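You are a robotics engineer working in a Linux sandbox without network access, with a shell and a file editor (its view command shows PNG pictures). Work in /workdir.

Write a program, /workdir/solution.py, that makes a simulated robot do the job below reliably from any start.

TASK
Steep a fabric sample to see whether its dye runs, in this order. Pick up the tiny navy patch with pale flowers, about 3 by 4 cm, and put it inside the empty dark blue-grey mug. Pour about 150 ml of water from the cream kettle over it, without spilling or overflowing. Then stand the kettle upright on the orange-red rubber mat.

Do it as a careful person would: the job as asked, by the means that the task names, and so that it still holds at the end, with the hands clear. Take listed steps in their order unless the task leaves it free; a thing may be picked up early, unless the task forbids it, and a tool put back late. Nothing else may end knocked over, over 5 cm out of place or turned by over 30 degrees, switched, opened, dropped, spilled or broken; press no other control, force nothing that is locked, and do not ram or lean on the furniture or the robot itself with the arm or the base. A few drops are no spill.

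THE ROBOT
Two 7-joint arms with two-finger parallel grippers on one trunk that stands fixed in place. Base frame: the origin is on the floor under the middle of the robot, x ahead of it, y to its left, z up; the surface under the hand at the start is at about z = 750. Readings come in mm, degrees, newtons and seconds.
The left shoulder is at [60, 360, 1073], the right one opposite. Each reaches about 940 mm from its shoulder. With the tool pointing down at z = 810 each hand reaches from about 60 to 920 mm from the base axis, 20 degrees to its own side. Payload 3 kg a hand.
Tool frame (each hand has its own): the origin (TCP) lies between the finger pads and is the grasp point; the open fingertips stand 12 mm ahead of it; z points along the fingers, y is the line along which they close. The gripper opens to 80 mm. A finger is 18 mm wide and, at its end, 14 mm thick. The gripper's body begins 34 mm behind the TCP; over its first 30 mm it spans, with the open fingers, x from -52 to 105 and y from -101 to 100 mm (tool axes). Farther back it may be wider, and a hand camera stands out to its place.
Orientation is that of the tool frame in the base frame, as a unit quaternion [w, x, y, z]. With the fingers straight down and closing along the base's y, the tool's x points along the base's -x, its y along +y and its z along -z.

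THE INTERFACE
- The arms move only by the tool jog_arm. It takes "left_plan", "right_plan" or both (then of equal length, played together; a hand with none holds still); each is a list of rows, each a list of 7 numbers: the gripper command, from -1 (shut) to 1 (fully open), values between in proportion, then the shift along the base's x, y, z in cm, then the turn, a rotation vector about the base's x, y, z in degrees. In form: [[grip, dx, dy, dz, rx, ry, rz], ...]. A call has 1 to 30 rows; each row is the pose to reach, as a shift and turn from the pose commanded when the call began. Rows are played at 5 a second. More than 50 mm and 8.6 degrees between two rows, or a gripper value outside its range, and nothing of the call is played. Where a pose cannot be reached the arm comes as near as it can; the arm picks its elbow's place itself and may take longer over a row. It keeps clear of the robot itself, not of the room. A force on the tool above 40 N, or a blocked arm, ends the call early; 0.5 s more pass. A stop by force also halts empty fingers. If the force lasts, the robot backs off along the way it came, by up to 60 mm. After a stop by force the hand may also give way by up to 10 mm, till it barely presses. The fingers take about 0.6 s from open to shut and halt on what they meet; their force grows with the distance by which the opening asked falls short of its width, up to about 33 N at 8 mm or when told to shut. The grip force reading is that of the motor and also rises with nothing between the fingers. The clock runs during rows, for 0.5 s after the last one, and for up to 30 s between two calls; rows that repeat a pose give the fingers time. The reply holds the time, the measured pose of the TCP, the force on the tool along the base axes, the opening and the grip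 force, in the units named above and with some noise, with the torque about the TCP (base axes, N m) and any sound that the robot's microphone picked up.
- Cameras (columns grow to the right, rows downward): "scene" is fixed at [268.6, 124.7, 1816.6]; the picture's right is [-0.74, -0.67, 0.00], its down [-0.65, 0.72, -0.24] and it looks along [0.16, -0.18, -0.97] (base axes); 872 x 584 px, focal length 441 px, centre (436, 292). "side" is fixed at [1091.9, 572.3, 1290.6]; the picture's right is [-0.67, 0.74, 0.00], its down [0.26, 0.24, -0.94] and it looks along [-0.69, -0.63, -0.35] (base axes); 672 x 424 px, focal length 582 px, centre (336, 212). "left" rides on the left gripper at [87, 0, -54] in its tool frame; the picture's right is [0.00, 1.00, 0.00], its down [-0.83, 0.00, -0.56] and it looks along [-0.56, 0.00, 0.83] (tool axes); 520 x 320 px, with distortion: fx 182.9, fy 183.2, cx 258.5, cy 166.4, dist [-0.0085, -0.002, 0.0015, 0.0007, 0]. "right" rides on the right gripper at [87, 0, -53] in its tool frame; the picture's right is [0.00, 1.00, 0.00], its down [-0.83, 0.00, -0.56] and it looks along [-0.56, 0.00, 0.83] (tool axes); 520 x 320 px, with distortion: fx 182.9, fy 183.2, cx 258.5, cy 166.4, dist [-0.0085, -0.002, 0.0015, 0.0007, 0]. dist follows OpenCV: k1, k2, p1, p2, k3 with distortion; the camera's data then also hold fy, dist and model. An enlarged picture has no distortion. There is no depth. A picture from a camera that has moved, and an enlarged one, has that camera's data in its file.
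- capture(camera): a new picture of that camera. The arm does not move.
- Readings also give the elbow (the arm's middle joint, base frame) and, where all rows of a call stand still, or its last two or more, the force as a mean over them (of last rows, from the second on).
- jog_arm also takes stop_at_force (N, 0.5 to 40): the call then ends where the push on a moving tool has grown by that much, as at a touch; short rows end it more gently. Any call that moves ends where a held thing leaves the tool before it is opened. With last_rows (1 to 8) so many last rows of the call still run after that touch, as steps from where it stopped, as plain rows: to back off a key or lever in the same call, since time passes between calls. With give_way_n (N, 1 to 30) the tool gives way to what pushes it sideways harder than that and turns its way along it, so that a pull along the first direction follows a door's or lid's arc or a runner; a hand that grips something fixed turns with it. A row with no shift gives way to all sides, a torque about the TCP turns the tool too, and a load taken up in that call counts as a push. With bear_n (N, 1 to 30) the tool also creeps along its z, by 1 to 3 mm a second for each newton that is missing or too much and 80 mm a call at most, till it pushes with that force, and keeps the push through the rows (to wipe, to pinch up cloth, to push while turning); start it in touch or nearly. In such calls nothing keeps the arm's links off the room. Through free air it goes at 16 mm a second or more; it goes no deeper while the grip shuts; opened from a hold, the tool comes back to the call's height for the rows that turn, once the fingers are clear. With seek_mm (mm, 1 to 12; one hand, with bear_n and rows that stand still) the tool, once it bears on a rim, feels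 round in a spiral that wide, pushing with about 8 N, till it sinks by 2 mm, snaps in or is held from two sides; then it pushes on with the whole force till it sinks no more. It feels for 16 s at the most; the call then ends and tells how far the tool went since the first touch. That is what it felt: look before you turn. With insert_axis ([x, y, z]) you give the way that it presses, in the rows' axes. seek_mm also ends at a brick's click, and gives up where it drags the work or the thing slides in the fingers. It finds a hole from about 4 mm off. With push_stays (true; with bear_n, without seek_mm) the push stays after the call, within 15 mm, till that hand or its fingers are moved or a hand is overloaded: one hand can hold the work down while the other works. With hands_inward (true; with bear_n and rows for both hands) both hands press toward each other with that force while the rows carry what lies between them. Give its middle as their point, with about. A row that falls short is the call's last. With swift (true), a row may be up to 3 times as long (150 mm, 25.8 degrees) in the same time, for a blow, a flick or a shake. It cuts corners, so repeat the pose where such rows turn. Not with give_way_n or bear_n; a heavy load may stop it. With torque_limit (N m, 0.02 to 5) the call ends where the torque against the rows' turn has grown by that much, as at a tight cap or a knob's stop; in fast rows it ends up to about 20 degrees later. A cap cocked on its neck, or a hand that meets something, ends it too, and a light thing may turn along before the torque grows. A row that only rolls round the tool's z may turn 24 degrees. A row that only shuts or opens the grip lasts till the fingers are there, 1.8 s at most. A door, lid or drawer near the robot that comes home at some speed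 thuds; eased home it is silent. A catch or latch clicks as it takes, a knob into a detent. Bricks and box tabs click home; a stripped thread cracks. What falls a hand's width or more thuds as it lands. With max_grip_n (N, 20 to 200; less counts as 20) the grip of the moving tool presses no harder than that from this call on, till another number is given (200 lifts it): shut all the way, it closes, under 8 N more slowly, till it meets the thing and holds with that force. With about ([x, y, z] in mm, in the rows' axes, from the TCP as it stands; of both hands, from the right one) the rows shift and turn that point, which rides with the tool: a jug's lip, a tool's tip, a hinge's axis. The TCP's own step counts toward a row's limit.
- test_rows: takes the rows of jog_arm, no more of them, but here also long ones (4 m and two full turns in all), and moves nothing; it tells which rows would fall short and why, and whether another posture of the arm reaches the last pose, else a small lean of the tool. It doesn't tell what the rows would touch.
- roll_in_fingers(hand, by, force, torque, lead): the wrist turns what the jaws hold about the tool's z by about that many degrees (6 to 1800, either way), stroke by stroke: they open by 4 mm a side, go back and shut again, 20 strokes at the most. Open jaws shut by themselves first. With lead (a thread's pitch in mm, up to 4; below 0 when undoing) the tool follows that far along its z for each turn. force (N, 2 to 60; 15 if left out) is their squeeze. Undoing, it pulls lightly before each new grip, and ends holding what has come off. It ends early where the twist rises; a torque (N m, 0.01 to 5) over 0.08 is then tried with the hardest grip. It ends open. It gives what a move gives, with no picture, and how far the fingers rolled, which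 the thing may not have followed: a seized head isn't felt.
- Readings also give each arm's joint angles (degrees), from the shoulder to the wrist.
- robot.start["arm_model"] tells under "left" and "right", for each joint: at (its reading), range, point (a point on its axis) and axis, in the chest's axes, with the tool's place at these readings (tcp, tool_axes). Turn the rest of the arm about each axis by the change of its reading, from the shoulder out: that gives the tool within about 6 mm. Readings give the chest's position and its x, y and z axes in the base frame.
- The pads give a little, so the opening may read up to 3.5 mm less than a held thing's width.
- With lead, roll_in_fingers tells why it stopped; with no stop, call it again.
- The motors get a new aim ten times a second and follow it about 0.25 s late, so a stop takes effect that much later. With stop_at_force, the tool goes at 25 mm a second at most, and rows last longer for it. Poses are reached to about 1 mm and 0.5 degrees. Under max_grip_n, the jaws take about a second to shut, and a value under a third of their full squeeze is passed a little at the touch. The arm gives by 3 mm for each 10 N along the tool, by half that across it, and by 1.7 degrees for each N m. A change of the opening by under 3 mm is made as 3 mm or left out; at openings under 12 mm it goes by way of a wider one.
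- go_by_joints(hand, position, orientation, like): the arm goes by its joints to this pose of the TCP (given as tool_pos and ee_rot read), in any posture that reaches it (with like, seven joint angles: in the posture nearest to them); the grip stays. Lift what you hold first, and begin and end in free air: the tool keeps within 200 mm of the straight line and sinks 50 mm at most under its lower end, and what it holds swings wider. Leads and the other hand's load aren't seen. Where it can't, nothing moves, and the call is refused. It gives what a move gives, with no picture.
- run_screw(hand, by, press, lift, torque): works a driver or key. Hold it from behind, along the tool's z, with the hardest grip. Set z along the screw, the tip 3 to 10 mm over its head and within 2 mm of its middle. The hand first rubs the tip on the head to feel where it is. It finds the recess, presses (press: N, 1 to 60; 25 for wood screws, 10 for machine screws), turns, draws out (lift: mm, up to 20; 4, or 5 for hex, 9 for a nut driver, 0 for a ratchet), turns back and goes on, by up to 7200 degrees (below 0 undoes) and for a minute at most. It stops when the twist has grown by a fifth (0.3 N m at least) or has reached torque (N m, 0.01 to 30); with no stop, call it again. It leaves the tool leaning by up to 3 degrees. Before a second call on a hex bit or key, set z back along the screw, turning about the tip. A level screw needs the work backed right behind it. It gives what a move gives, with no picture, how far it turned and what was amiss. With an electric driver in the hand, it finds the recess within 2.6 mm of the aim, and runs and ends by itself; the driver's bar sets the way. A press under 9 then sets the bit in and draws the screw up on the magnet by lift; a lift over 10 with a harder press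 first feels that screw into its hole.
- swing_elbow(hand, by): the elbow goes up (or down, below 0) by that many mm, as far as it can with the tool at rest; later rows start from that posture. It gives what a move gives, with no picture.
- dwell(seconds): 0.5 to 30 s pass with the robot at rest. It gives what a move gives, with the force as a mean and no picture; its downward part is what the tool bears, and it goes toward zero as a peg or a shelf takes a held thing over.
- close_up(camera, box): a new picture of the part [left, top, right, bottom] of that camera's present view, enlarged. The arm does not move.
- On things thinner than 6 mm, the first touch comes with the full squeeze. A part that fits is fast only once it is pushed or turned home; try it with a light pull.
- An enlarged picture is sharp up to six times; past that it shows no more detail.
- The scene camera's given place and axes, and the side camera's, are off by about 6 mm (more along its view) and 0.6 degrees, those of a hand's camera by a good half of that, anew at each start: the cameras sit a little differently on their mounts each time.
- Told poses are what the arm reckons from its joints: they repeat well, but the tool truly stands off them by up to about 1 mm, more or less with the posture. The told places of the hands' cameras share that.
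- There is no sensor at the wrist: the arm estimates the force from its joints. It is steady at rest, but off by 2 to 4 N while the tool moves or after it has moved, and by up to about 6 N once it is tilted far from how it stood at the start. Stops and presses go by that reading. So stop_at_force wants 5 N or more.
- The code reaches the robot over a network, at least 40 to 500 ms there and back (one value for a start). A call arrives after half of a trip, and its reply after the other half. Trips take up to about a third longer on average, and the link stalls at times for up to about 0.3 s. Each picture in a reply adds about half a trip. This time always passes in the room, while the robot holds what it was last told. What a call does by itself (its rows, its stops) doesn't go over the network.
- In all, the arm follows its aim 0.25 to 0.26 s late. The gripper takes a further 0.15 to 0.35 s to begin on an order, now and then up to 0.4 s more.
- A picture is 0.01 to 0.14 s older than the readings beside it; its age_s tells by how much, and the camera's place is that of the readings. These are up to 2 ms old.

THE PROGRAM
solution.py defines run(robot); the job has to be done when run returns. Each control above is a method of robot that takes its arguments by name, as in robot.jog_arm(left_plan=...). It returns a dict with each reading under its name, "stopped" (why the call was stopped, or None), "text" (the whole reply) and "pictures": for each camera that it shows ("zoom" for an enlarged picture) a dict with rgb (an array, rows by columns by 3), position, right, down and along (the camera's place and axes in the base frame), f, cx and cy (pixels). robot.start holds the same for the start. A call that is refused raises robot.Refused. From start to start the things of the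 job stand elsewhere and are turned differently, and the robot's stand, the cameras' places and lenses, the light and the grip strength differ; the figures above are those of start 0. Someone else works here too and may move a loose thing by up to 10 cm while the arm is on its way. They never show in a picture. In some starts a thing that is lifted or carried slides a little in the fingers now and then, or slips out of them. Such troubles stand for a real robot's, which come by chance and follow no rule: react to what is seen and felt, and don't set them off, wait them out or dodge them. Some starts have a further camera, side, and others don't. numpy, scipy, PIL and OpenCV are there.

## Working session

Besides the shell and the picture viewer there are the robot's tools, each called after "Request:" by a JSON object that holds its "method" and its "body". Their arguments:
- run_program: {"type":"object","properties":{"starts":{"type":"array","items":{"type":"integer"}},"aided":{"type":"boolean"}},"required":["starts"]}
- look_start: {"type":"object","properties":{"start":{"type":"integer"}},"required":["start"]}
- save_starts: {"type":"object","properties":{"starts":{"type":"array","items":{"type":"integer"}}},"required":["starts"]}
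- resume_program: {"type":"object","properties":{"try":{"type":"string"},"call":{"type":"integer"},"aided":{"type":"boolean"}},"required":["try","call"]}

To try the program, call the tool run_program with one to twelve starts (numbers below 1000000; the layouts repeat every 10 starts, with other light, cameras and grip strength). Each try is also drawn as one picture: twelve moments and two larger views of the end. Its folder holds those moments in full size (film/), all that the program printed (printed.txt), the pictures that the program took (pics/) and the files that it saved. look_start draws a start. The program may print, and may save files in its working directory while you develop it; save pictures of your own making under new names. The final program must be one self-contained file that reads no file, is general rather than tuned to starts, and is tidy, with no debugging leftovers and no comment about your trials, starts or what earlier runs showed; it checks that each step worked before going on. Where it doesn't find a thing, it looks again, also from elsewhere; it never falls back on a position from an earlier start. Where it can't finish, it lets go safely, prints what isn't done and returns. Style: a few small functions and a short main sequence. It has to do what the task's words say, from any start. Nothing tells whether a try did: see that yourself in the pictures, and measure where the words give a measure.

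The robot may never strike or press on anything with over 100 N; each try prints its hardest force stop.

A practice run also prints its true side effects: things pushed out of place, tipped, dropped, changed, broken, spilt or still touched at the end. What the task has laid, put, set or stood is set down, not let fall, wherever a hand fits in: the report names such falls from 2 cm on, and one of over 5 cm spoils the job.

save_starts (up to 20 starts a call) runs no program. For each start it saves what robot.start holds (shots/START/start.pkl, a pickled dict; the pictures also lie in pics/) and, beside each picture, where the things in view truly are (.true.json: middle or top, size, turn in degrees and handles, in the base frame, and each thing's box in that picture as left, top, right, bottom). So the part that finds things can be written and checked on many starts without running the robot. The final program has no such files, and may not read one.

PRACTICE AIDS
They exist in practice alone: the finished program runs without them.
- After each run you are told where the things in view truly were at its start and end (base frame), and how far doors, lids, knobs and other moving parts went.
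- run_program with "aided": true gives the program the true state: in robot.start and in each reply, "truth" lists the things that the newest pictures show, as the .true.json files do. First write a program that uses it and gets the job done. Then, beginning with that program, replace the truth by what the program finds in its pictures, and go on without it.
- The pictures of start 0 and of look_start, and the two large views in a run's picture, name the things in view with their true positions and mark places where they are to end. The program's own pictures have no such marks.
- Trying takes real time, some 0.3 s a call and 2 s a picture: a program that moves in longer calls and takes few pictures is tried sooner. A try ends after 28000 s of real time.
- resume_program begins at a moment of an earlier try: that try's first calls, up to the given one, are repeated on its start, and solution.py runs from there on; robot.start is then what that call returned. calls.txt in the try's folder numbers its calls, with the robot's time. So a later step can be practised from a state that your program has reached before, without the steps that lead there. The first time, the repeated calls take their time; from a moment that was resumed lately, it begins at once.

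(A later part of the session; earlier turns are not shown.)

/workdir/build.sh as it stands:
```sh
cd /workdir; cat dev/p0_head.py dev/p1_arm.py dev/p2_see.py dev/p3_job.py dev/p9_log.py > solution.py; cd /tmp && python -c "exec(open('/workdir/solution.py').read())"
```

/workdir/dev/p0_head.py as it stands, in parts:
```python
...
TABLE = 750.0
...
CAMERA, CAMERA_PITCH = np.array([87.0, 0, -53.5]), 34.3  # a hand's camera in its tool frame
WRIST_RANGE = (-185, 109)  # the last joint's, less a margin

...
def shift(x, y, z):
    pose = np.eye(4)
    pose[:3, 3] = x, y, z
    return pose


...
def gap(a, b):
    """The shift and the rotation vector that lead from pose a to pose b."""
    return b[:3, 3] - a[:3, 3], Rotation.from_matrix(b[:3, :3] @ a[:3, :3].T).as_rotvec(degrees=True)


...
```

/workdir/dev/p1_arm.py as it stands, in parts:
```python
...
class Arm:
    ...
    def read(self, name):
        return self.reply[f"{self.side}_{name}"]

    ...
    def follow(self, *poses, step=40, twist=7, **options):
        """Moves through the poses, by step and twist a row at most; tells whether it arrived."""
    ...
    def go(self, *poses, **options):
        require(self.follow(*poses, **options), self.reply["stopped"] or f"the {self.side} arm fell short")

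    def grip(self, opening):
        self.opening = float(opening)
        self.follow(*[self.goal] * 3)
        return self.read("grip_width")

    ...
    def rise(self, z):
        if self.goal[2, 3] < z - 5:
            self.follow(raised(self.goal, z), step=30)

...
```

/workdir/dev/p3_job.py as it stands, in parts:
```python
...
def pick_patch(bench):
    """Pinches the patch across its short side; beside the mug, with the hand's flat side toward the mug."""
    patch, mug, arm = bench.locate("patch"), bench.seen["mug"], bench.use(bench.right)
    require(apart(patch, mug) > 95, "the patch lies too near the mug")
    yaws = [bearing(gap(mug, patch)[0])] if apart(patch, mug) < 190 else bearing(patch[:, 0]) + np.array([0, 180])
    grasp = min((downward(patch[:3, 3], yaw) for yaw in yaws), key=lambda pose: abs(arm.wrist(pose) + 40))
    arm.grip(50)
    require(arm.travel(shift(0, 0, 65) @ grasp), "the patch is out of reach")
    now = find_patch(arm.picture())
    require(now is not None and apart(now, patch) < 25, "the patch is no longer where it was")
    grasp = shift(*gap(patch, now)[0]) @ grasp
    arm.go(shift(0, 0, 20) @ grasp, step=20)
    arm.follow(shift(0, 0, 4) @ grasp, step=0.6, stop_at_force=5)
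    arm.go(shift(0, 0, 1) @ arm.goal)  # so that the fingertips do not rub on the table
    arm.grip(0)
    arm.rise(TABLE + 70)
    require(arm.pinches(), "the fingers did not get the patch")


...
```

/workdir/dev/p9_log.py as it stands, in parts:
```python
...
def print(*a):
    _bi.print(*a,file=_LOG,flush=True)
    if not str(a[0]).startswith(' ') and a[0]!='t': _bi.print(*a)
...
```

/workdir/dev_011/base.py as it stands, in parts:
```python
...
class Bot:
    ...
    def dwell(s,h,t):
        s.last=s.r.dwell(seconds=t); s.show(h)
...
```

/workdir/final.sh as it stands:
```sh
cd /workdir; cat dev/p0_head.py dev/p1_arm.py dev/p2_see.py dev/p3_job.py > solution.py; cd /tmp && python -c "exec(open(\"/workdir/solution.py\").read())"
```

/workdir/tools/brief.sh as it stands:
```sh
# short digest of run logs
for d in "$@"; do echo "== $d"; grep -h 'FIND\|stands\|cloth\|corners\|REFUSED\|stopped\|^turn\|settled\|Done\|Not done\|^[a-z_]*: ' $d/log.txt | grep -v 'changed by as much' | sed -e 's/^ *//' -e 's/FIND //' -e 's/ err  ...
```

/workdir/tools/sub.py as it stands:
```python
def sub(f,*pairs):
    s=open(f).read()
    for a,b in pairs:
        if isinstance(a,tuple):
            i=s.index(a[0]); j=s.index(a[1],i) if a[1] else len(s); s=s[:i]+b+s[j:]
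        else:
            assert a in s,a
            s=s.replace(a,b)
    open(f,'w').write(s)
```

```bash
cd /workdir; for s in 50 51 52 53 55 56; do n=$(grep -n close_up runs/023_start$s/calls.txt | sed -n 4p | cut -d: -f1); sed -n $((n-12)),$((n-1))p runs/023_start$s/calls.txt | awk '{printf "%s:%s:%.1f ", $1, substr($4,1,2), $2-p; p=$2}'; echo -n ' ... '; tail -n 17 runs/023_start$s/calls.txt | awk '{printf "%s:%.1f ", substr($4,1,2), $2-p; p=$2}'; echo; done; grep -h 'take_kettle\|set_kettle_down' runs/014_start27/log.txt | grep -v 'turn_kettle\|locate' | cut -c1-200
```

```text
80:ca:135.1 81:jo:1.5 82:jo:3.0 83:jo:1.6 84:jo:2.6 85:ca:0.1 86:jo:2.7 87:jo:5.7 88:jo:1.6 89:go:3.4 90:ca:0.1 91:jo:5.9  ... jo:203.8 jo:1.8 jo:1.2 go:4.8 ca:0.1 jo:3.9 jo:2.5 ca:0.1 jo:1.1 jo:2.6 jo:2.7 jo:1.6 ca:0.1 ca:0.3 go:2.9 jo:1.7 go:2.4 
53:ca:95.3 54:jo:1.9 55:jo:3.2 56:jo:2.0 57:jo:2.3 58:ca:0.4 59:jo:3.7 60:jo:6.6 61:jo:2.2 62:go:3.8 63:ca:0.4 64:jo:6.7  ... jo:200.2 jo:1.9 jo:1.3 go:5.1 ca:0.3 jo:4.6 jo:2.6 ca:0.4 jo:1.4 jo:2.9 jo:3.5 jo:1.6 ca:0.3 ca:0.7 go:3.6 jo:1.8 go:2.9 
68:ca:124.3 69:jo:1.8 70:jo:3.1 71:jo:2.0 72:jo:1.9 73:ca:0.3 74:jo:3.6 75:jo:5.9 76:jo:2.0 77:go:3.5 78:ca:0.3 79:jo:6.2  ... jo:209.3 jo:1.4 jo:1.3 go:5.2 ca:0.2 jo:4.4 jo:2.5 ca:0.3 jo:1.2 jo:2.8 jo:3.6 jo:1.5 ca:0.3 ca:0.5 go:3.4 jo:1.7 go:3.1 
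68:ca:111.8 69:jo:1.5 70:jo:3.0 71:jo:2.3 72:jo:1.8 73:ca:0.1 74:jo:2.7 75:jo:5.6 76:jo:2.7 77:go:3.3 78:ca:0.0 79:jo:6.4  ... jo:177.8 jo:0.9 jo:1.1 go:4.8 ca:0.0 jo:3.9 jo:2.2 ca:0.0 jo:0.8 jo:2.4 jo:3.1 jo:1.4 ca:0.1 ca:0.3 go:2.9 jo:1.5 go:2.3 
67:ca:117.8 68:jo:1.7 69:jo:3.1 70:jo:1.9 71:jo:1.9 72:ca:0.1 73:jo:2.8 74:jo:5.7 75:jo:2.7 76:go:3.5 77:ca:0.2 78:jo:6.4  ... jo:197.1 jo:1.8 jo:1.1 go:4.9 ca:0.2 jo:4.1 jo:2.4 ca:0.1 jo:1.0 jo:2.5 jo:2.7 jo:1.5 ca:0.2 ca:0.6 go:3.1 jo:1.7 go:2.5 
53:ca:85.3 54:jo:1.6 55:jo:3.1 56:jo:1.9 57:jo:2.8 58:ca:0.1 59:jo:2.7 60:jo:5.6 61:jo:2.5 62:go:3.2 63:ca:0.2 64:jo:6.6  ... jo:158.1 jo:1.1 jo:1.1 go:4.7 ca:0.2 jo:4.0 jo:2.3 ca:0.2 jo:0.9 jo:2.5 jo:3.5 jo:1.5 ca:0.2 ca:0.4 go:3.4 jo:1.7 go:2.6 
62 141.7 pour_water>take_kettle>use>park>travel>swing l [380, 540, 1200] F [0, -1, 2] w 80.0 q [-29, -35, 0, 133, 0, 82, -29]
63 142.9 pour_water>take_kettle>grip r [380, -540, 1200] F [0, -1, 2] w 80.0 q [-29, -35, 0, 133, 0, 82, -29]
64 146.2 pour_water>take_kettle>swing r [466, 148, 1058] F [0, -2, 2] w 80.0 q [-27, 44, 76, 121, 93, 36, 30]
65 147.0 pour_water>take_kettle r [466, 148, 1058] F [0, -2, 3] w 80.0 q [-27, 44, 76, 121, 93, 36, 30]
66 pic 12 right pour_water>take_kettle>kettle_stands None
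67 149.0 pour_water>take_kettle r [462, 178, 898] F [2, -1, 0] w 80.0 q [-12, 62, 60, 112, 91, 37, 15]
68 pic 13 right pour_water>take_kettle>kettle_stands None
69 150.6 pour_water>take_kettle>grip r [462, 178, 898] F [2, -1, 0] w 80.0 q [-12, 62, 60, 112, 92, 37, 15]
70 153.7 pour_water>take_kettle r [454, 237, 898] F [2, 0, 0] w 80.0 q [-3, 65, 60, 104, 94, 34, 14]
71 155.7 pour_water>take_kettle>grip r [455, 237, 898] F [3, -2, 0] w 0.0 q [-3, 65, 60, 104, 94, 34, 14]
72 157.5 pour_water>take_kettle r [455, 238, 928] F [2, 0, -12] w 0.0 q [-5, 63, 63, 105, 95, 32, 16]
73 pic 14 right pour_water>take_kettle>kettle_stands None
74 160.9 pour_water>take_kettle r [455, 238, 1070] F [1, -2, -13] w 0.0 q [-11, 49, 73, 108, 96, 28, 28]
148 231.5 stand_kettle_on_mat>set_kettle_down>carry_kettle r [417, -101, 919] F [-1, -1, -10] w 0.0 q [11, 24, -3, 135, 75, 97, 20]
149 233.9 stand_kettle_on_mat>set_kettle_down r [419, -102, 905] F [2, -2, -4] w 0.0 q [11, 26, -3, 134, 75, 97, 19]
150 237.1 stand_kettle_on_mat>set_kettle_down>grip r [419, -103, 904] F [-2, -2, 2] w 80.0 q [11, 27, -3, 133, 75, 97, 19]
151 238.6 stand_kettle_on_mat>set_kettle_down r [447, -165, 902] F [0, -1, 2] w 80.0 q [6, 30, -7, 128, 68, 102, 19]
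```

```bash
cd /workdir; cat > solution.py <<'EOF'
def run(robot):
    print([l for l in robot.dwell(seconds=0.5)["text"].split("\n") if "stop" in l], robot.start.get("stopped"))
EOF
```

```text
(no output)
```

Request:
{"method": "resume_program", "body": {"try": "023_start50", "call": 91}}

```text
start 50: the program ran to its end; ended at 165 s after 1 calls; force stops 0; side effects: kettle tipped; kettle is still touched; picture: runs/026_start50/film.png
truly, at the start (base frame, mm): navy floral patch middle [519.0, -230.0, 753.0], its own corners [[530.0, -249.0, 752.0], [510.0, -248.0, 751.0], [507.0, -234.0, 754.0], [527.0, -248.0, 753.0]], 63% lying open; grey mug middle [787.0, -143.0, 801.0], turned -80.0 degrees; kettle middle [390.0, 260.0, 848.0], turned 120.0 degrees; iron rest top [370.0, -60.0, 756.0], turned -90.0 degrees; kettle lid middle [404.0, 236.0, 949.0], turned to -0.0 degrees (shut 0.0, open 82.0); glue brush middle [764.0, 141.0, 828.0], turned -148.0 degrees; black pen middle [756.0, 134.0, 821.0], turned -146.0 degrees; thick grey marker middle [772.0, 149.0, 818.0], turned -146.0 degrees; white fabric pen middle [783.0, 163.0, 818.0], turned -146.0 degrees; pen cup middle [783.0, 136.0, 820.0], turned -160.0 degrees; black pen middle [767.0, 115.0, 814.0], turned -146.0 degrees; grey marker middle [789.0, 141.0, 819.0], turned -146.0 degrees; glue brush middle [794.0, 119.0, 828.0], turned -146.0 degrees; white fineliner middle [794.0, 159.0, 813.0], turned -147.0 degrees; kettle switch middle [461.0, 329.0, 772.0], turned to -0.0 degrees (shut 0.0, open 14.0); grey brush pen middle [789.0, 110.0, 816.0], turned -146.0 degrees
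truly, at the end (base frame, mm): grey mug middle [787.0, -143.0, 801.0], turned -80.0 degrees; kettle middle [742.0, -290.0, 930.0], turned -105.0 degrees; iron rest top [370.0, -60.0, 756.0], turned -90.0 degrees; kettle lid middle [765.0, -202.0, 980.0], turned to -0.0 degrees (shut 0.0, open 82.0); kettle switch middle [631.0, -335.0, 893.0], turned to -0.0 degrees (shut 0.0, open 14.0); glue brush middle [794.0, 119.0, 828.0], turned -146.0 degrees; black pen middle [767.0, 115.0, 814.0], turned -146.0 degrees; grey brush pen middle [789.0, 110.0, 816.0], turned -146.0 degrees; black pen middle [756.0, 134.0, 821.0], turned -146.0 degrees; glue brush middle [764.0, 141.0, 828.0], turned -148.0 degrees; red floral fabric middle [682.0, -40.0, 761.0], its own corners [[743.0, -111.0, 763.0], [648.0, -130.0, 759.0], [617.0, 35.0, 766.0], [743.0, -106.0, 765.0]], 56% lying open; orange floral fabric middle [644.0, -35.0, 765.0], its own corners [[707.0, -101.0, 761.0], [629.0, -113.0, 763.0], [605.0, -27.0, 764.0], [706.0, -100.0, 763.0]], 58% lying open; pen cup middle [783.0, 136.0, 820.0], turned -160.0 degrees; crimson fabric middle [684.0, -36.0, 755.0], its own corners [[612.0, 51.0, 751.0], [637.0, -126.0, 751.0], [640.0, -133.0, 758.0], [616.0, 44.0, 759.0]], 30% lying open; green felt pen middle [806.0, 122.0, 817.0], turned -146.0 degrees; grey marker middle [789.0, 141.0, 819.0], turned -146.0 degrees
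truly, parts that move: kettle lid turns from 0 (shut) to 82 (open) degrees: -0 at the start, -0 to -0 on the way, -0 at the end; kettle switch turns from 0 (shut) to 14 (open) degrees: -0 at the start, -0 to -0 on the way, -0 at the end
[] None
```

```bash
cd /workdir; sh build.sh; sed -n 92,152p runs/023_start50/calls.txt | awk '{printf "%s:%.1f ", substr($4,1,2), $2-p; p=$2}'
```

```text
cl:163.4 jo:1.1 cl:0.1 jo:1.0 cl:0.1 jo:0.9 cl:0.1 jo:0.9 cl:0.2 jo:1.0 cl:0.1 jo:0.9 cl:0.1 jo:1.0 cl:0.2 jo:0.9 cl:0.1 jo:1.0 cl:0.1 jo:1.0 cl:0.1 jo:1.0 cl:0.1 jo:1.1 cl:0.1 jo:1.1 cl:0.1 jo:1.7 cl:0.1 jo:1.4 cl:0.1 cl:0.2 cl:0.3 cl:0.2 jo:0.9 cl:0.1 cl:0.2 cl:0.2 jo:1.1 cl:0.1 cl:0.3 cl:0.1 cl:0.3 jo:1.0 cl:0.2 cl:0.2 cl:0.2 jo:1.8 cl:0.1 cl:0.2 cl:0.2 jo:1.0 cl:0.1 cl:0.2 cl:0.1 jo:1.1 cl:0.1 jo:1.6 dw:2.6 cl:0.2 jo:5.6 
```

Request:
{"method": "run_program", "body": {"starts": [50], "aided": true}}

```text
start 50: the program ran to its end; ended at 230 s after 168 calls; force stops 0; side effects: none; picture: runs/027_start50/film.png
truly, at the start (base frame, mm): navy floral patch middle [519.0, -230.0, 753.0], its own corners [[530.0, -249.0, 752.0], [510.0, -248.0, 751.0], [507.0, -234.0, 754.0], [527.0, -248.0, 753.0]], 63% lying open; grey mug middle [787.0, -143.0, 801.0], turned -80.0 degrees; kettle middle [390.0, 260.0, 848.0], turned 120.0 degrees; iron rest top [370.0, -60.0, 756.0], turned -90.0 degrees; kettle lid middle [404.0, 236.0, 949.0], turned to -0.0 degrees (shut 0.0, open 82.0); glue brush middle [764.0, 141.0, 828.0], turned -148.0 degrees; black pen middle [756.0, 134.0, 821.0], turned -146.0 degrees; thick grey marker middle [772.0, 149.0, 818.0], turned -146.0 degrees; white fabric pen middle [783.0, 163.0, 818.0], turned -146.0 degrees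; pen cup middle [783.0, 136.0, 820.0], turned -160.0 degrees; black pen middle [767.0, 115.0, 814.0], turned -146.0 degrees; grey marker middle [789.0, 141.0, 819.0], turned -146.0 degrees; glue brush middle [794.0, 119.0, 828.0], turned -146.0 degrees; white fineliner middle [794.0, 159.0, 813.0], turned -147.0 degrees; kettle switch middle [461.0, 329.0, 772.0], turned to -0.0 degrees (shut 0.0, open 14.0); grey brush pen middle [789.0, 110.0, 816.0], turned -146.0 degrees
truly, at the end (base frame, mm): navy floral patch middle [781.0, -129.0, 763.0], its own corners [[784.0, -112.0, 773.0], [779.0, -111.0, 768.0], [777.0, -123.0, 761.0], [791.0, -114.0, 765.0]], 43% lying open; grey mug middle [787.0, -143.0, 801.0], turned -80.0 degrees; kettle middle [389.0, -89.0, 854.0], turned -66.0 degrees; iron rest top [370.0, -60.0, 756.0], turned -90.0 degrees
truly, parts that move: kettle lid turns from 0 (shut) to 82 (open) degrees: -0 at the start, -0 to -0 on the way, -0 at the end; kettle switch turns from 0 (shut) to 14 (open) degrees: -0 at the start, -0 to -0 on the way, 0 at the end
The mug holds about 159 ml.
Done.
settled 159 69
```

```bash
cd /workdir; sh final.sh; d=$(ls -d runs/*_start50 | tail -1); grep -h 'passed its limit' $d/log.txt | cut -c1-300; python - <<'EOF'
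import json,glob,numpy as np,re
for d in sorted(glob.glob('/workdir/runs/01[2-5]_*'))[:0]: pass
EOF
grep -h 'set_kettle_down' runs/012_*/log.txt | grep -v carry | sed -e 's/.*set_kettle_down//' -e 's/ q .*//' | paste -sd' ' | fold -w 3000
```

```text
 r [409, -148, 904] F [4, -1, 2] w 0.0 >grip r [409, -148, 905] F [0, 2, 0] w 79.9  r [436, -210, 903] F [-2, 0, 0] w 79.9  r [420, -194, 905] F [6, -1, -3] w 0.0 >grip r [420, -194, 905] F [1, 1, -2] w 79.9  r [449, -257, 902] F [1, 1, -2] w 79.9  r [417, 104, 899] F [5, -2, -5] w 0.0 >grip r [417, 104, 898] F [2, 1, 0] w 79.7  r [426, 36, 897] F [3, 2, -1] w 79.7  r [414, -200, 904] F [6, -1, -2] w 0.0 >grip r [414, -200, 905] F [2, 1, 0] w 79.7  r [442, -263, 903] F [3, 1, -1] w 79.7  r [409, -154, 904] F [8, 2, 1] w 0.0 >grip r [409, -154, 904] F [4, 4, 4] w 79.8  r [437, -217, 902] F [4, 3, 4] w 79.8  r [412, -146, 905] F [4, -3, -5] w 0.0 >grip r [412, -145, 904] F [1, 1, -2] w 80.0  r [440, -208, 903] F [1, 1, -3] w 80.0  r [411, -150, 904] F [6, 1, -1] w 0.0 >grip r [411, -150, 904] F [3, 2, 0] w 79.7  r [440, -213, 902] F [0, 3, 0] w 79.7  r [417, -102, 904] F [1, -4, 2] w 0.0 >grip r [417, -102, 905] F [-1, 0, 1] w 80.0  r [445, -164, 903] F [-1, -1, 2] w 80.0  r [414, -102, 904] F [3, -1, -4] w 0.0 >grip r [415, -102, 904] F [0, 0, -1] w 80.0  r [442, -165, 902] F [1, 0, -1] w 80.0  r [414, -151, 904] F [-1, -4, 2] w 0.0 >grip r [414, -150, 905] F [-4, -1, 5] w 80.1  r [442, -213, 903] F [-5, 0, 4] w 80.1  r [418, -102, 905] F [2, 1, -5] w 0.0 >grip r [418, -102, 905] F [-2, 3, -4] w 80.0  r [446, -164, 902] F [-2, 2, -3] w 80.0
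```

```bash
cd /workdir; cat > /tmp/ed.py <<'EOF'
exec(open('/workdir/tools/sub.py').read())
sub('dev/p3_job.py',
(('    grasp = shift(*gap(patch, now)[0]) @ grasp\n','    arm.rise(TABLE + 70)'),'''    touch = shift(*gap(patch, now)[0][:2], TABLE + FINGERTIPS - grasp[2, 3]) @ grasp
    arm.go(shift(0, 0, 12) @ touch, step=20)
    for clearance in (1.5, -4):  # just clear of the table; if that misses, on it
        arm.grip(50)
        arm.follow(shift(0, 0, clearance) @ touch, step=0.6, stop_at_force=5)
        if arm.grip(0) > 1:
            break
'''))
sub('dev/p0_head.py',("WRIST_RANGE = ","FINGERTIPS = 12  # how far they stand ahead of the TCP\nWRIST_RANGE = "))
EOF
python /tmp/ed.py; sed -n '/^def pick_patch/,/^def hover/p' dev/p3_job.py; sh build.sh
```

```text
def pick_patch(bench):
    """Pinches the patch across its short side; beside the mug, with the hand's flat side toward the mug."""
    patch, mug, arm = bench.locate("patch"), bench.seen["mug"], bench.use(bench.right)
    require(apart(patch, mug) > 95, "the patch lies too near the mug")
    yaws = [bearing(gap(mug, patch)[0])] if apart(patch, mug) < 190 else bearing(patch[:, 0]) + np.array([0, 180])
    grasp = min((downward(patch[:3, 3], yaw) for yaw in yaws), key=lambda pose: abs(arm.wrist(pose) + 40))
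    arm.grip(50)
    require(arm.travel(shift(0, 0, 65) @ grasp), "the patch is out of reach")
    now = find_patch(arm.picture())
    require(now is not None and apart(now, patch) < 25, "the patch is no longer where it was")
    touch = shift(*gap(patch, now)[0][:2], TABLE + FINGERTIPS - grasp[2, 3]) @ grasp
    arm.go(shift(0, 0, 12) @ touch, step=20)
    for clearance in (1.5, -4):  # just clear of the table; if that misses, on it
        arm.grip(50)
        arm.follow(shift(0, 0, clearance) @ touch, step=0.6, stop_at_force=5)
        if arm.grip(0) > 1:
            break
    arm.rise(TABLE + 70)
    require(arm.pinches(), "the fingers did not get the patch")


def hover_over_mug(bench):
```

Request:
{"method": "run_program", "body": {"starts": [1060,2171,3282,4393,5404,6515,77626,88737,599848,900959]}}

```text
start 1060: the program ran to its end; ended at 308 s after 164 calls; force stops 0; side effects: none; picture: runs/028_start1060/film.png
truly, at the start (base frame, mm): navy floral patch middle [520.0, -230.0, 753.0], its own corners [[530.0, -249.0, 752.0], [510.0, -248.0, 751.0], [507.0, -233.0, 754.0], [527.0, -248.0, 753.0]], 63% lying open; grey mug middle [787.0, -143.0, 801.0], turned -80.0 degrees; kettle middle [390.0, 260.0, 848.0], turned 120.0 degrees; iron rest top [370.0, -60.0, 756.0], turned -90.0 degrees; kettle lid middle [404.0, 236.0, 949.0], turned to -0.0 degrees (shut 0.0, open 82.0); glue brush middle [764.0, 142.0, 828.0], turned -148.0 degrees; black pen middle [756.0, 134.0, 821.0], turned -146.0 degrees; thick grey marker middle [772.0, 149.0, 818.0], turned -146.0 degrees; glue brush middle [794.0, 119.0, 828.0], turned -146.0 degrees; black pen middle [767.0, 115.0, 814.0], turned -146.0 degrees; white fabric pen middle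 [783.0, 164.0, 818.0], turned -146.0 degrees; pen cup middle [783.0, 136.0, 820.0], turned -160.0 degrees; grey marker middle [788.0, 141.0, 819.0], turned -146.0 degrees; grey brush pen middle [789.0, 110.0, 816.0], turned -146.0 degrees; white fineliner middle [794.0, 159.0, 813.0], turned -147.0 degrees; green felt pen middle [806.0, 122.0, 817.0], turned -146.0 degrees
truly, at the end (base frame, mm): navy floral patch middle [791.0, -119.0, 764.0], its own corners [[808.0, -129.0, 758.0], [799.0, -136.0, 760.0], [791.0, -125.0, 761.0], [806.0, -131.0, 768.0]], 35% lying open; grey mug middle [787.0, -143.0, 801.0], turned -80.0 degrees; kettle middle [389.0, -82.0, 854.0], turned -66.0 degrees; iron rest top [370.0, -60.0, 756.0], turned -90.0 degrees
truly, parts that move: kettle lid turns from 0 (shut) to 82 (open) degrees: -0 at the start, -0 to -0 on the way, -0 at the end; kettle switch turns from 0 (shut) to 14 (open) degrees: -0 at the start, -0 to -0 on the way, 0 at the end
The mug holds about 147 ml.
Done.
settled 147 69

start 2171: the program ran to its end; ended at 242 s after 140 calls; force stops 0; side effects: none; picture: runs/028_start2171/film.png
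truly, at the start (base frame, mm): navy floral patch middle [520.0, -280.0, 753.0], its own corners [[530.0, -299.0, 752.0], [510.0, -298.0, 751.0], [507.0, -283.0, 754.0], [527.0, -298.0, 753.0]], 63% lying open; grey mug middle [787.0, -193.0, 801.0], turned -80.0 degrees; kettle middle [420.0, 192.0, 848.0], turned -105.0 degrees; iron rest top [370.0, -110.0, 756.0], turned -90.0 degrees; glue brush middle [764.0, 92.0, 828.0], turned -148.0 degrees; kettle lid middle [428.0, 219.0, 949.0], turned to -0.0 degrees (shut 0.0, open 82.0); black pen middle [756.0, 84.0, 821.0], turned -146.0 degrees; thick grey marker middle [772.0, 99.0, 818.0], turned -146.0 degrees; glue brush middle [794.0, 69.0, 828.0], turned -146.0 degrees; white fabric pen middle [783.0, 114.0, 818.0], turned -146.0 degrees; pen cup middle [783.0, 86.0, 820.0], turned -160.0 degrees; grey marker middle [788.0, 91.0, 819.0], turned -146.0 degrees; black pen middle [767.0, 65.0, 814.0], turned -146.0 degrees; white fineliner middle [794.0, 109.0, 813.0], turned -147.0 degrees; grey brush pen middle [789.0, 60.0, 816.0], turned -146.0 degrees; green felt pen middle [806.0, 72.0, 817.0], turned -146.0 degrees
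truly, at the end (base frame, mm): navy floral patch middle [784.0, -169.0, 769.0], its own corners [[796.0, -180.0, 757.0], [780.0, -182.0, 757.0], [780.0, -171.0, 763.0], [791.0, -186.0, 763.0]], 40% lying open; grey mug middle [787.0, -193.0, 801.0], turned -80.0 degrees; kettle middle [384.0, -139.0, 854.0], turned -66.0 degrees; iron rest top [370.0, -110.0, 756.0], turned -90.0 degrees
truly, parts that move: kettle lid turns from 0 (shut) to 82 (open) degrees: -0 at the start, -0 to -0 on the way, -0 at the end; kettle switch turns from 0 (shut) to 14 (open) degrees: -0 at the start, -0 to -0 on the way, 0 at the end
The mug holds about 144 ml.
Done.
settled 144 68

start 3282: the program ran to its end; ended at 270 s after 162 calls; force stops 0; side effects: none; picture: runs/028_start3282/film.png
truly, at the start (base frame, mm): navy floral patch middle [520.0, -280.0, 753.0], its own corners [[530.0, -299.0, 752.0], [510.0, -298.0, 751.0], [507.0, -283.0, 754.0], [527.0, -298.0, 753.0]], 63% lying open; grey mug middle [787.0, -193.0, 801.0], turned -80.0 degrees; kettle middle [416.0, 235.0, 848.0], turned 64.0 degrees; iron rest top [370.0, -110.0, 756.0], turned -90.0 degrees; kettle lid middle [403.0, 210.0, 949.0], turned to -0.0 degrees (shut 0.0, open 82.0); kettle switch middle [513.0, 215.0, 772.0], turned to -0.0 degrees (shut 0.0, open 14.0); glue brush middle [764.0, 92.0, 828.0], turned -148.0 degrees; black pen middle [756.0, 84.0, 821.0], turned -146.0 degrees; blue mountain fabric middle [697.0, -277.0, 755.0], its own corners [[766.0, -351.0, 751.0], [661.0, -379.0, 751.0], [630.0, -204.0, 760.0], [768.0, -344.0, 760.0]], 28% lying open; thick grey marker middle [772.0, 99.0, 818.0], turned -146.0 degrees; white fabric pen middle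 [783.0, 114.0, 818.0], turned -146.0 degrees; black pen middle [767.0, 65.0, 814.0], turned -146.0 degrees; pen cup middle [783.0, 86.0, 820.0], turned -160.0 degrees; grey marker middle [788.0, 91.0, 819.0], turned -146.0 degrees; glue brush middle [794.0, 69.0, 828.0], turned -146.0 degrees; white fineliner middle [794.0, 109.0, 813.0], turned -147.0 degrees
truly, at the end (base frame, mm): navy floral patch middle [785.0, -168.0, 764.0], its own corners [[806.0, -171.0, 757.0], [792.0, -186.0, 757.0], [784.0, -175.0, 764.0], [796.0, -180.0, 774.0]], 46% lying open; grey mug middle [787.0, -193.0, 801.0], turned -80.0 degrees; kettle middle [387.0, -138.0, 854.0], turned -65.0 degrees; iron rest top [370.0, -110.0, 756.0], turned -90.0 degrees
truly, parts that move: kettle lid turns from 0 (shut) to 82 (open) degrees: -0 at the start, -0 to -0 on the way, -0 at the end; kettle switch turns from 0 (shut) to 14 (open) degrees: -0 at the start, -0 to -0 on the way, 0 at the end
The mug holds about 146 ml.
Done.
settled 146 73

start 4393: the program ran to its end; ended at 225 s after 152 calls; force stops 0; side effects: none; picture: runs/028_start4393/film.png
truly, at the start (base frame, mm): navy floral patch middle [519.0, -230.0, 753.0], its own corners [[530.0, -249.0, 752.0], [510.0, -248.0, 751.0], [507.0, -234.0, 754.0], [527.0, -248.0, 753.0]], 63% lying open; grey mug middle [787.0, -143.0, 801.0], turned -80.0 degrees; kettle middle [376.0, 339.0, 848.0], turned 180.0 degrees; iron rest top [370.0, -60.0, 756.0], turned -90.0 degrees; kettle lid middle [404.0, 338.0, 949.0], turned to -0.0 degrees (shut 0.0, open 82.0); glue brush middle [764.0, 141.0, 828.0], turned -148.0 degrees; black pen middle [756.0, 134.0, 821.0], turned -146.0 degrees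; thick grey marker middle [772.0, 149.0, 818.0], turned -146.0 degrees; white fabric pen middle [783.0, 163.0, 818.0], turned -146.0 degrees; pen cup middle [783.0, 136.0, 820.0], turned -160.0 degrees; grey marker middle [789.0, 141.0, 819.0], turned -146.0 degrees; black pen middle [767.0, 115.0, 814.0], turned -146.0 degrees; glue brush middle [794.0, 119.0, 828.0], turned -146.0 degrees; white fineliner middle [794.0, 159.0, 813.0], turned -147.0 degrees; grey brush pen middle [789.0, 110.0, 816.0], turned -146.0 degrees; black pen middle [809.0, 143.0, 815.0], turned -146.0 degrees
truly, at the end (base frame, mm): navy floral patch middle [773.0, -130.0, 764.0], its own corners [[789.0, -142.0, 762.0], [785.0, -142.0, 757.0], [773.0, -134.0, 757.0], [781.0, -146.0, 765.0]], 41% lying open; grey mug middle [786.0, -142.0, 801.0], turned -80.0 degrees; kettle middle [386.0, -87.0, 854.0], turned -66.0 degrees; iron rest top [370.0, -60.0, 756.0], turned -90.0 degrees
truly, parts that move: kettle lid turns from 0 (shut) to 82 (open) degrees: -0 at the start, -0 to -0 on the way, -0 at the end; kettle switch turns from 0 (shut) to 14 (open) degrees: -0 at the start, -0 to -0 on the way, 0 at the end
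The mug holds about 147 ml.
Done.
settled 147 69

start 5404: the program ran to its end; ended at 248 s after 161 calls; force stops 0; side effects: none; picture: runs/028_start5404/film.png
truly, at the start (base frame, mm): navy floral patch middle [519.0, -230.0, 753.0], its own corners [[530.0, -249.0, 752.0], [510.0, -248.0, 751.0], [507.0, -234.0, 754.0], [527.0, -248.0, 753.0]], 63% lying open; grey mug middle [787.0, -143.0, 801.0], turned -80.0 degrees; kettle middle [356.0, 338.0, 848.0], turned -167.0 degrees; iron rest top [370.0, -60.0, 756.0], turned -90.0 degrees; glue brush middle [764.0, 141.0, 828.0], turned -148.0 degrees; black pen middle [756.0, 134.0, 821.0], turned -146.0 degrees; thick grey marker middle [772.0, 149.0, 818.0], turned -146.0 degrees; white fabric pen middle [783.0, 163.0, 818.0], turned -146.0 degrees; glue brush middle [794.0, 119.0, 828.0], turned -146.0 degrees; kettle lid middle [383.0, 344.0, 949.0], turned to -0.0 degrees (shut 0.0, open 82.0); pen cup middle [783.0, 136.0, 820.0], turned -160.0 degrees; grey marker middle [789.0, 141.0, 819.0], turned -146.0 degrees; black pen middle [767.0, 115.0, 814.0], turned -146.0 degrees; white fineliner middle [794.0, 159.0, 813.0], turned -147.0 degrees; grey brush pen middle [789.0, 110.0, 816.0], turned -146.0 degrees; black pen middle [809.0, 143.0, 815.0], turned -146.0 degrees
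truly, at the end (base frame, mm): navy floral patch middle [783.0, -121.0, 764.0], its own corners [[801.0, -130.0, 764.0], [795.0, -134.0, 757.0], [784.0, -125.0, 758.0], [793.0, -136.0, 768.0]], 44% lying open; grey mug middle [786.0, -143.0, 801.0], turned -80.0 degrees; kettle middle [390.0, -89.0, 854.0], turned -65.0 degrees; iron rest top [370.0, -60.0, 756.0], turned -90.0 degrees
truly, parts that move: kettle lid turns from 0 (shut) to 82 (open) degrees: -0 at the start, -0 to -0 on the way, -0 at the end; kettle switch turns from 0 (shut) to 14 (open) degrees: -0 at the start, -0 to -0 on the way, 0 at the end
The mug holds about 144 ml.
Done.
settled 144 73

start 6515: the program ran to its end; ended at 284 s after 155 calls; force stops 0; side effects: none; picture: runs/028_start6515/film.png
truly, at the start (base frame, mm): navy floral patch middle [520.0, -230.0, 753.0], its own corners [[530.0, -249.0, 752.0], [510.0, -248.0, 751.0], [507.0, -233.0, 754.0], [527.0, -248.0, 753.0]], 63% lying open; grey mug middle [787.0, -143.0, 801.0], turned -80.0 degrees; kettle middle [373.0, 355.0, 848.0], turned -178.0 degrees; iron rest top [370.0, -60.0, 756.0], turned -90.0 degrees; kettle lid middle [401.0, 355.0, 949.0], turned to -0.0 degrees (shut 0.0, open 82.0); glue brush middle [764.0, 142.0, 828.0], turned -148.0 degrees; black pen middle [756.0, 134.0, 821.0], turned -146.0 degrees; thick grey marker middle [772.0, 149.0, 818.0], turned -146.0 degrees; black pen middle [767.0, 115.0, 814.0], turned -146.0 degrees; white fabric pen middle [783.0, 164.0, 818.0], turned -146.0 degrees; pen cup middle [783.0, 136.0, 820.0], turned -160.0 degrees; glue brush middle [794.0, 119.0, 828.0], turned -146.0 degrees; grey marker middle [788.0, 141.0, 819.0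], turned -146.0 degrees; grey brush pen middle [789.0, 110.0, 816.0], turned -146.0 degrees; white fineliner middle [794.0, 159.0, 813.0], turned -147.0 degrees; green felt pen middle [806.0, 122.0, 817.0], turned -146.0 degrees
truly, at the end (base frame, mm): navy floral patch middle [788.0, -122.0, 765.0], its own corners [[807.0, -129.0, 762.0], [795.0, -139.0, 760.0], [788.0, -128.0, 761.0], [802.0, -133.0, 770.0]], 39% lying open; grey mug middle [786.0, -141.0, 801.0], turned -78.0 degrees; kettle middle [387.0, -82.0, 854.0], turned -66.0 degrees; iron rest top [370.0, -60.0, 756.0], turned -90.0 degrees
truly, parts that move: kettle lid turns from 0 (shut) to 82 (open) degrees: -0 at the start, -0 to -0 on the way, -0 at the end; kettle switch turns from 0 (shut) to 14 (open) degrees: -0 at the start, -0 to -0 on the way, 0 at the end
The mug holds about 144 ml.
Done.
settled 144 69

start 77626: the program ran to its end; ended at 234 s after 145 calls; force stops 0; side effects: none; picture: runs/028_start77626/film.png
truly, at the start (base frame, mm): navy floral patch middle [520.0, -180.0, 753.0], its own corners [[530.0, -199.0, 752.0], [510.0, -198.0, 751.0], [507.0, -184.0, 754.0], [527.0, -198.0, 753.0]], 63% lying open; grey mug middle [787.0, -93.0, 801.0], turned -80.0 degrees; kettle middle [432.0, 338.0, 848.0], turned -101.0 degrees; iron rest top [370.0, -10.0, 756.0], turned -90.0 degrees; kettle lid middle [438.0, 365.0, 949.0], turned to -0.0 degrees (shut 0.0, open 82.0); glue brush middle [764.0, 191.0, 828.0], turned -148.0 degrees; black pen middle [756.0, 184.0, 821.0], turned -146.0 degrees; thick grey marker middle [772.0, 199.0, 818.0], turned -146.0 degrees; white fabric pen middle [783.0, 213.0, 818.0], turned -146.0 degrees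; pen cup middle [783.0, 186.0, 820.0], turned -160.0 degrees; black pen middle [767.0, 165.0, 814.0], turned -146.0 degrees; grey marker middle [789.0, 191.0, 819.0], turned -146.0 degrees; glue brush middle [794.0, 169.0, 828.0], turned -146.0 degrees; white fineliner middle [794.0, 209.0, 813.0], turned -147.0 degrees; grey brush pen middle [789.0, 160.0, 816.0], turned -146.0 degrees; black pen middle [809.0, 193.0, 815.0], turned -146.0 degrees
truly, at the end (base frame, mm): navy floral patch middle [781.0, -74.0, 764.0], its own corners [[800.0, -81.0, 763.0], [795.0, -84.0, 757.0], [783.0, -79.0, 758.0], [793.0, -88.0, 768.0]], 43% lying open; grey mug middle [787.0, -93.0, 801.0], turned -80.0 degrees; kettle middle [383.0, -34.0, 854.0], turned -65.0 degrees; iron rest top [370.0, -10.0, 756.0], turned -90.0 degrees
truly, parts that move: kettle lid turns from 0 (shut) to 82 (open) degrees: -0 at the start, -0 to -0 on the way, -0 at the end; kettle switch turns from 0 (shut) to 14 (open) degrees: -0 at the start, -0 to -0 on the way, 0 at the end
The mug holds about 144 ml.
Done.
settled 144 71

start 88737: the program ran to its end; ended at 237 s after 160 calls; force stops 0; side effects: none; picture: runs/028_start88737/film.png
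truly, at the start (base frame, mm): navy floral patch middle [520.0, -180.0, 753.0], its own corners [[530.0, -199.0, 752.0], [510.0, -198.0, 751.0], [507.0, -184.0, 754.0], [527.0, -198.0, 753.0]], 63% lying open; grey mug middle [787.0, -93.0, 801.0], turned -80.0 degrees; kettle middle [426.0, 308.0, 848.0], turned -114.0 degrees; iron rest top [370.0, -10.0, 756.0], turned -90.0 degrees; kettle lid middle [438.0, 333.0, 949.0], turned to -0.0 degrees (shut 0.0, open 82.0); kettle switch middle [328.0, 326.0, 772.0], turned to -0.0 degrees (shut 0.0, open 14.0); glue brush middle [764.0, 191.0, 828.0], turned -148.0 degrees; black pen middle [756.0, 184.0, 821.0], turned -146.0 degrees; thick grey marker middle [772.0, 199.0, 818.0], turned -146.0 degrees; white fabric pen middle [783.0, 213.0, 818.0], turned -146.0 degrees; black pen middle [767.0, 165.0, 814.0], turned -146.0 degrees; pen cup middle [783.0, 186.0, 820.0], turned -160.0 degrees; blue mountain fabric middle [697.0, -177.0, 755.0], its own corners [[766.0, -251.0, 751.0], [661.0, -280.0, 751.0], [630.0, -104.0, 760.0], [768.0, -244.0, 760.0]], 28% lying open; grey marker middle [789.0, 191.0, 819.0], turned -146.0 degrees; glue brush middle [794.0, 169.0, 828.0], turned -146.0 degrees; white fineliner middle [794.0, 209.0, 813.0], turned -147.0 degrees
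truly, at the end (base frame, mm): navy floral patch middle [773.0, -79.0, 763.0], its own corners [[788.0, -93.0, 762.0], [786.0, -92.0, 757.0], [775.0, -82.0, 757.0], [780.0, -96.0, 763.0]], 43% lying open; grey mug middle [787.0, -93.0, 801.0], turned -80.0 degrees; kettle middle [382.0, -33.0, 854.0], turned -66.0 degrees; iron rest top [370.0, -10.0, 756.0], turned -90.0 degrees
truly, parts that move: kettle lid turns from 0 (shut) to 82 (open) degrees: -0 at the start, -0 to -0 on the way, -0 at the end; kettle switch turns from 0 (shut) to 14 (open) degrees: -0 at the start, -0 to -0 on the way, 0 at the end
The mug holds about 146 ml.
Done.
settled 146 74

start 599848: the program ran to its end; ended at 257 s after 158 calls; force stops 0; side effects: none; picture: runs/028_start599848/film.png
truly, at the start (base frame, mm): navy floral patch middle [520.0, -230.0, 753.0], its own corners [[530.0, -249.0, 752.0], [510.0, -248.0, 751.0], [507.0, -233.0, 754.0], [527.0, -248.0, 753.0]], 63% lying open; grey mug middle [787.0, -143.0, 801.0], turned -80.0 degrees; kettle middle [327.0, 200.0, 848.0], turned -167.0 degrees; iron rest top [370.0, -60.0, 756.0], turned -90.0 degrees; kettle lid middle [355.0, 206.0, 949.0], turned to -0.0 degrees (shut 0.0, open 82.0); glue brush middle [764.0, 142.0, 828.0], turned -148.0 degrees; black pen middle [756.0, 134.0, 821.0], turned -146.0 degrees; thick grey marker middle [772.0, 149.0, 818.0], turned -146.0 degrees; white fabric pen middle [783.0, 164.0, 818.0], turned -146.0 degrees; pen cup middle [783.0, 136.0, 820.0], turned -160.0 degrees; grey marker middle [788.0, 141.0, 819.0], turned -146.0 degrees; glue brush middle [794.0, 119.0, 828.0], turned -146.0 degrees; black pen middle [767.0, 115.0, 814.0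], turned -146.0 degrees; white fineliner middle [794.0, 159.0, 813.0], turned -147.0 degrees; grey brush pen middle [789.0, 110.0, 816.0], turned -146.0 degrees; blue mountain fabric middle [697.0, -227.0, 755.0], its own corners [[766.0, -301.0, 751.0], [661.0, -329.0, 751.0], [630.0, -154.0, 760.0], [768.0, -294.0, 760.0]], 28% lying open
truly, at the end (base frame, mm): navy floral patch middle [792.0, -119.0, 764.0], its own corners [[808.0, -130.0, 758.0], [799.0, -136.0, 760.0], [791.0, -126.0, 761.0], [805.0, -132.0, 770.0]], 37% lying open; grey mug middle [787.0, -143.0, 801.0], turned -80.0 degrees; kettle middle [391.0, -80.0, 854.0], turned -66.0 degrees; iron rest top [370.0, -60.0, 756.0], turned -90.0 degrees
truly, parts that move: kettle lid turns from 0 (shut) to 82 (open) degrees: -0 at the start, -0 to -0 on the way, -0 at the end; kettle switch turns from 0 (shut) to 14 (open) degrees: -0 at the start, -0 to -0 on the way, 0 at the end
The mug holds about 144 ml.
Done.
settled 144 72

start 900959: the program ran to its end; ended at 218 s after 154 calls; force stops 0; side effects: none; picture: runs/028_start900959/film.png
truly, at the start (base frame, mm): navy floral patch middle [520.0, -180.0, 753.0], its own corners [[530.0, -199.0, 752.0], [510.0, -198.0, 751.0], [507.0, -184.0, 754.0], [527.0, -198.0, 753.0]], 63% lying open; grey mug middle [787.0, -93.0, 801.0], turned -80.0 degrees; kettle middle [321.0, 371.0, 848.0], turned -7.0 degrees; iron rest top [370.0, -10.0, 756.0], turned -90.0 degrees; kettle lid middle [294.0, 375.0, 949.0], turned to -0.0 degrees (shut 0.0, open 82.0); blue mountain fabric middle [697.0, -177.0, 755.0], its own corners [[766.0, -251.0, 751.0], [661.0, -280.0, 751.0], [630.0, -104.0, 760.0], [768.0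, -244.0, 760.0]], 28% lying open; kettle switch middle [334.0, 272.0, 772.0], turned to -0.0 degrees (shut 0.0, open 14.0); glue brush middle [764.0, 191.0, 828.0], turned -148.0 degrees; black pen middle [756.0, 184.0, 821.0], turned -146.0 degrees; thick grey marker middle [772.0, 199.0, 818.0], turned -146.0 degrees; black pen middle [767.0, 165.0, 814.0], turned -146.0 degrees; orange floral fabric middle [644.0, 15.0, 765.0], its own corners [[707.0, -51.0, 761.0], [629.0, -63.0, 763.0], [605.0, 23.0, 764.0], [706.0, -50.0, 763.0]], 58% lying open; white fabric pen middle [783.0, 213.0, 818.0], turned -146.0 degrees; pen cup middle [783.0, 186.0, 820.0], turned -160.0 degrees; red floral fabric middle [682.0, 10.0, 761.0], its own corners [[743.0, -61.0, 763.0], [648.0, -80.0, 759.0], [617.0, 85.0, 766.0], [743.0, -56.0, 765.0]], 56% lying open; glue brush middle [794.0, 169.0, 828.0], turned -146.0 degrees
truly, at the end (base frame, mm): navy floral patch middle [776.0, -78.0, 763.0], its own corners [[793.0, -86.0, 764.0], [790.0, -88.0, 757.0], [778.0, -82.0, 757.0], [786.0, -94.0, 766.0]], 47% lying open; grey mug middle [787.0, -93.0, 801.0], turned -80.0 degrees; kettle middle [391.0, -35.0, 854.0], turned -66.0 degrees; iron rest top [370.0, -10.0, 756.0], turned -90.0 degrees
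truly, parts that move: kettle lid turns from 0 (shut) to 82 (open) degrees: -0 at the start, -0 to -0 on the way, -0 at the end; kettle switch turns from 0 (shut) to 14 (open) degrees: -0 at the start, -0 to -0 on the way, 0 at the end
The mug holds about 144 ml.
Done.
settled 144 70
```

```bash
cd /workdir; sh final.sh; for d in runs/028_start{6515,4393,1060}; do echo $d; grep -h 'drop_in_mug' $d/log.txt | grep -v 'test\|pic ' | tail -n 9 | sed -e 's/.*drop_in_mug//' -e 's/ q \[[^]]*\]//' -e 's/>hover_over_mug//' | cut -c1-70 | paste -sd'|'; grep -h 'FIND mug' $d/log.txt | sed 's/ *FIND mug//; s/ err None//' | paste -sd' '; done; python - <<'EOF'
import glob,re,ast,numpy as np
S={};st=[]
for d in sorted(glob.glob('/workdir/runs/028_*')):
    for l in open(d+'/log.txt'):
        m=re.match(r'\s*FIND (\w+) (\[.*?\]) (.*) err',l)
        if m: S.setdefault(m[1],[]).append((ast.literal_eval(m[2])+[0,0],m[3]!='None'))
        m=re.match(r'\s*stands (\S+) \[(.*)\]',l)
        if m: st.append([float(m[1]),*map(float,m[2].split())])
    L=[l for l in open(d+'/log.txt') if 'pick_patch>grip' in l]; print(d[-6:],[re.search(r' w (\S+)',l)[1] for l in L],end='; ')
print()
for k,v in S.items(): print(k,len(v),'min found',min(s[0] for s,f in v if f),'max rival',max(s[1] for s,f in v),'missed',[s[0] for s,f in v if not f])
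st=np.array(st); print('stands min',st[:,0].min(),'max off',abs(st[:,1:]).max(0))
EOF
```

```text
runs/028_start6515
 r [779, -125, 873] F [2, 1, 0] w 3.2| r [779, -125, 828] F [1, 1, 0] w 3.2| r [779, -125, 828] F [1, 1, 0] w 3.2|>grip r [779, -125, 828] F [2, 1, 0] w 12.2| r [779, -125, 840] F [2, 1, -1] w 12.2|>grip r [779, -125, 840] F [2, 1, 0] w 22.3| r [779, -125, 864] F [1, 4, 0] w 22.3|>grip r [779, -125, 864] F [1, 2, 2] w 38.2|>rise r [778, -125, 921] F [2, 3, -1] w 38.2
 [0.96, 0.2, 0.15] ([771.0, -117.0], 0)  [0.89, 0.23, 0.12] ([781.0, -128.0], 0)  [0.86, 0.23, 0.2] ([779.0, -125.0], 0)  [0.9, 0.27, 0.12] ([779.0, -127.0], 0)  [0.89, 0.27, 0.11] ([779.0, -127.0], 0)  [0.83, 0.22, 0.1] ([787.0, -126.0], 0)
runs/028_start4393
 r [782, -132, 872] F [-1, 1, 0] w 3.4| r [781, -131, 828] F [-2, 1, 2] w 3.4| r [781, -131, 828] F [-2, 0, 2] w 3.4|>grip r [781, -131, 828] F [-2, 1, 2] w 12.5| r [781, -132, 840] F [-2, 0, 0] w 12.5|>grip r [781, -132, 840] F [-2, 0, 0] w 22.6| r [782, -132, 863] F [-2, 0, 0] w 22.6|>grip r [782, -132, 863] F [-1, 1, 0] w 38.5|>rise r [781, -132, 922] F [-2, 0, 1] w 38.5
 [0.95, 0.19, 0.17] ([780.0, -139.0], 0)  [0.78, 0.26, 0.23] ([783.0, -131.0], 0)  [0.82, 0.15, 0.15] ([781.0, -131.0], 0)  [0.79, 0.23, 0.21] ([782.0, -131.0], 0)  [0.81, 0.21, 0.11] ([783.0, -131.0], 0)  [0.81, 0.22, 0.18] ([784.0, -126.0], 0)
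runs/028_start1060
 r [783, -124, 872] F [1, 0, 0] w 3.1| r [782, -124, 828] F [1, 1, 2] w 3.1| r [782, -124, 828] F [2, 1, 2] w 3.1|>grip r [782, -124, 828] F [2, 1, 2] w 12.1| r [783, -124, 840] F [1, 0, 0] w 12.1|>grip r [783, -124, 840] F [1, 0, 0] w 22.1| r [783, -124, 864] F [1, 0, 1] w 22.1|>grip r [783, -124, 864] F [1, 0, 2] w 38.2|>rise r [783, -124, 922] F [1, 0, 1] w 38.2
 [0.96, 0.29, 0.15] ([777.0, -139.0], 0)  [0.9, 0.08] ([781.0, -124.0], 0)  [0.86, 0.14, 0.13] ([783.0, -124.0], 0)  [0.89, 0.24, 0.11] ([782.0, -124.0], 0)  [0.9, 0.23, 0.12] ([782.0, -124.0], 0)  [0.85, 0.23, 0.08] ([788.0, -126.0], 0)
rt1060 ['50.0', '50.0', '3.2']; rt2171 ['49.9', '49.9', '2.9']; rt3282 ['50.0', '50.0', '2.4']; rt4393 ['49.9', '49.9', '3.4']; rt5404 ['49.9', '49.9', '3.4']; 599848 ['50.0', '50.0', '3.6']; rt6515 ['50.0', '50.0', '3.2']; t77626 ['49.9', '49.9', '3.1']; t88737 ['49.9', '49.9', '3.1']; 900959 ['50.0', '50.0', '3.0']; 
patch 30 min found 1.0 max rival 0.94 missed []
mug 60 min found 0.71 max rival 0.31 missed []
kettle 29 min found 2.18 max rival 1.47 missed []
mat 20 min found 0.97 max rival 0 missed []
stands min 0.69 max off [17.7  9.4  2.2]
```

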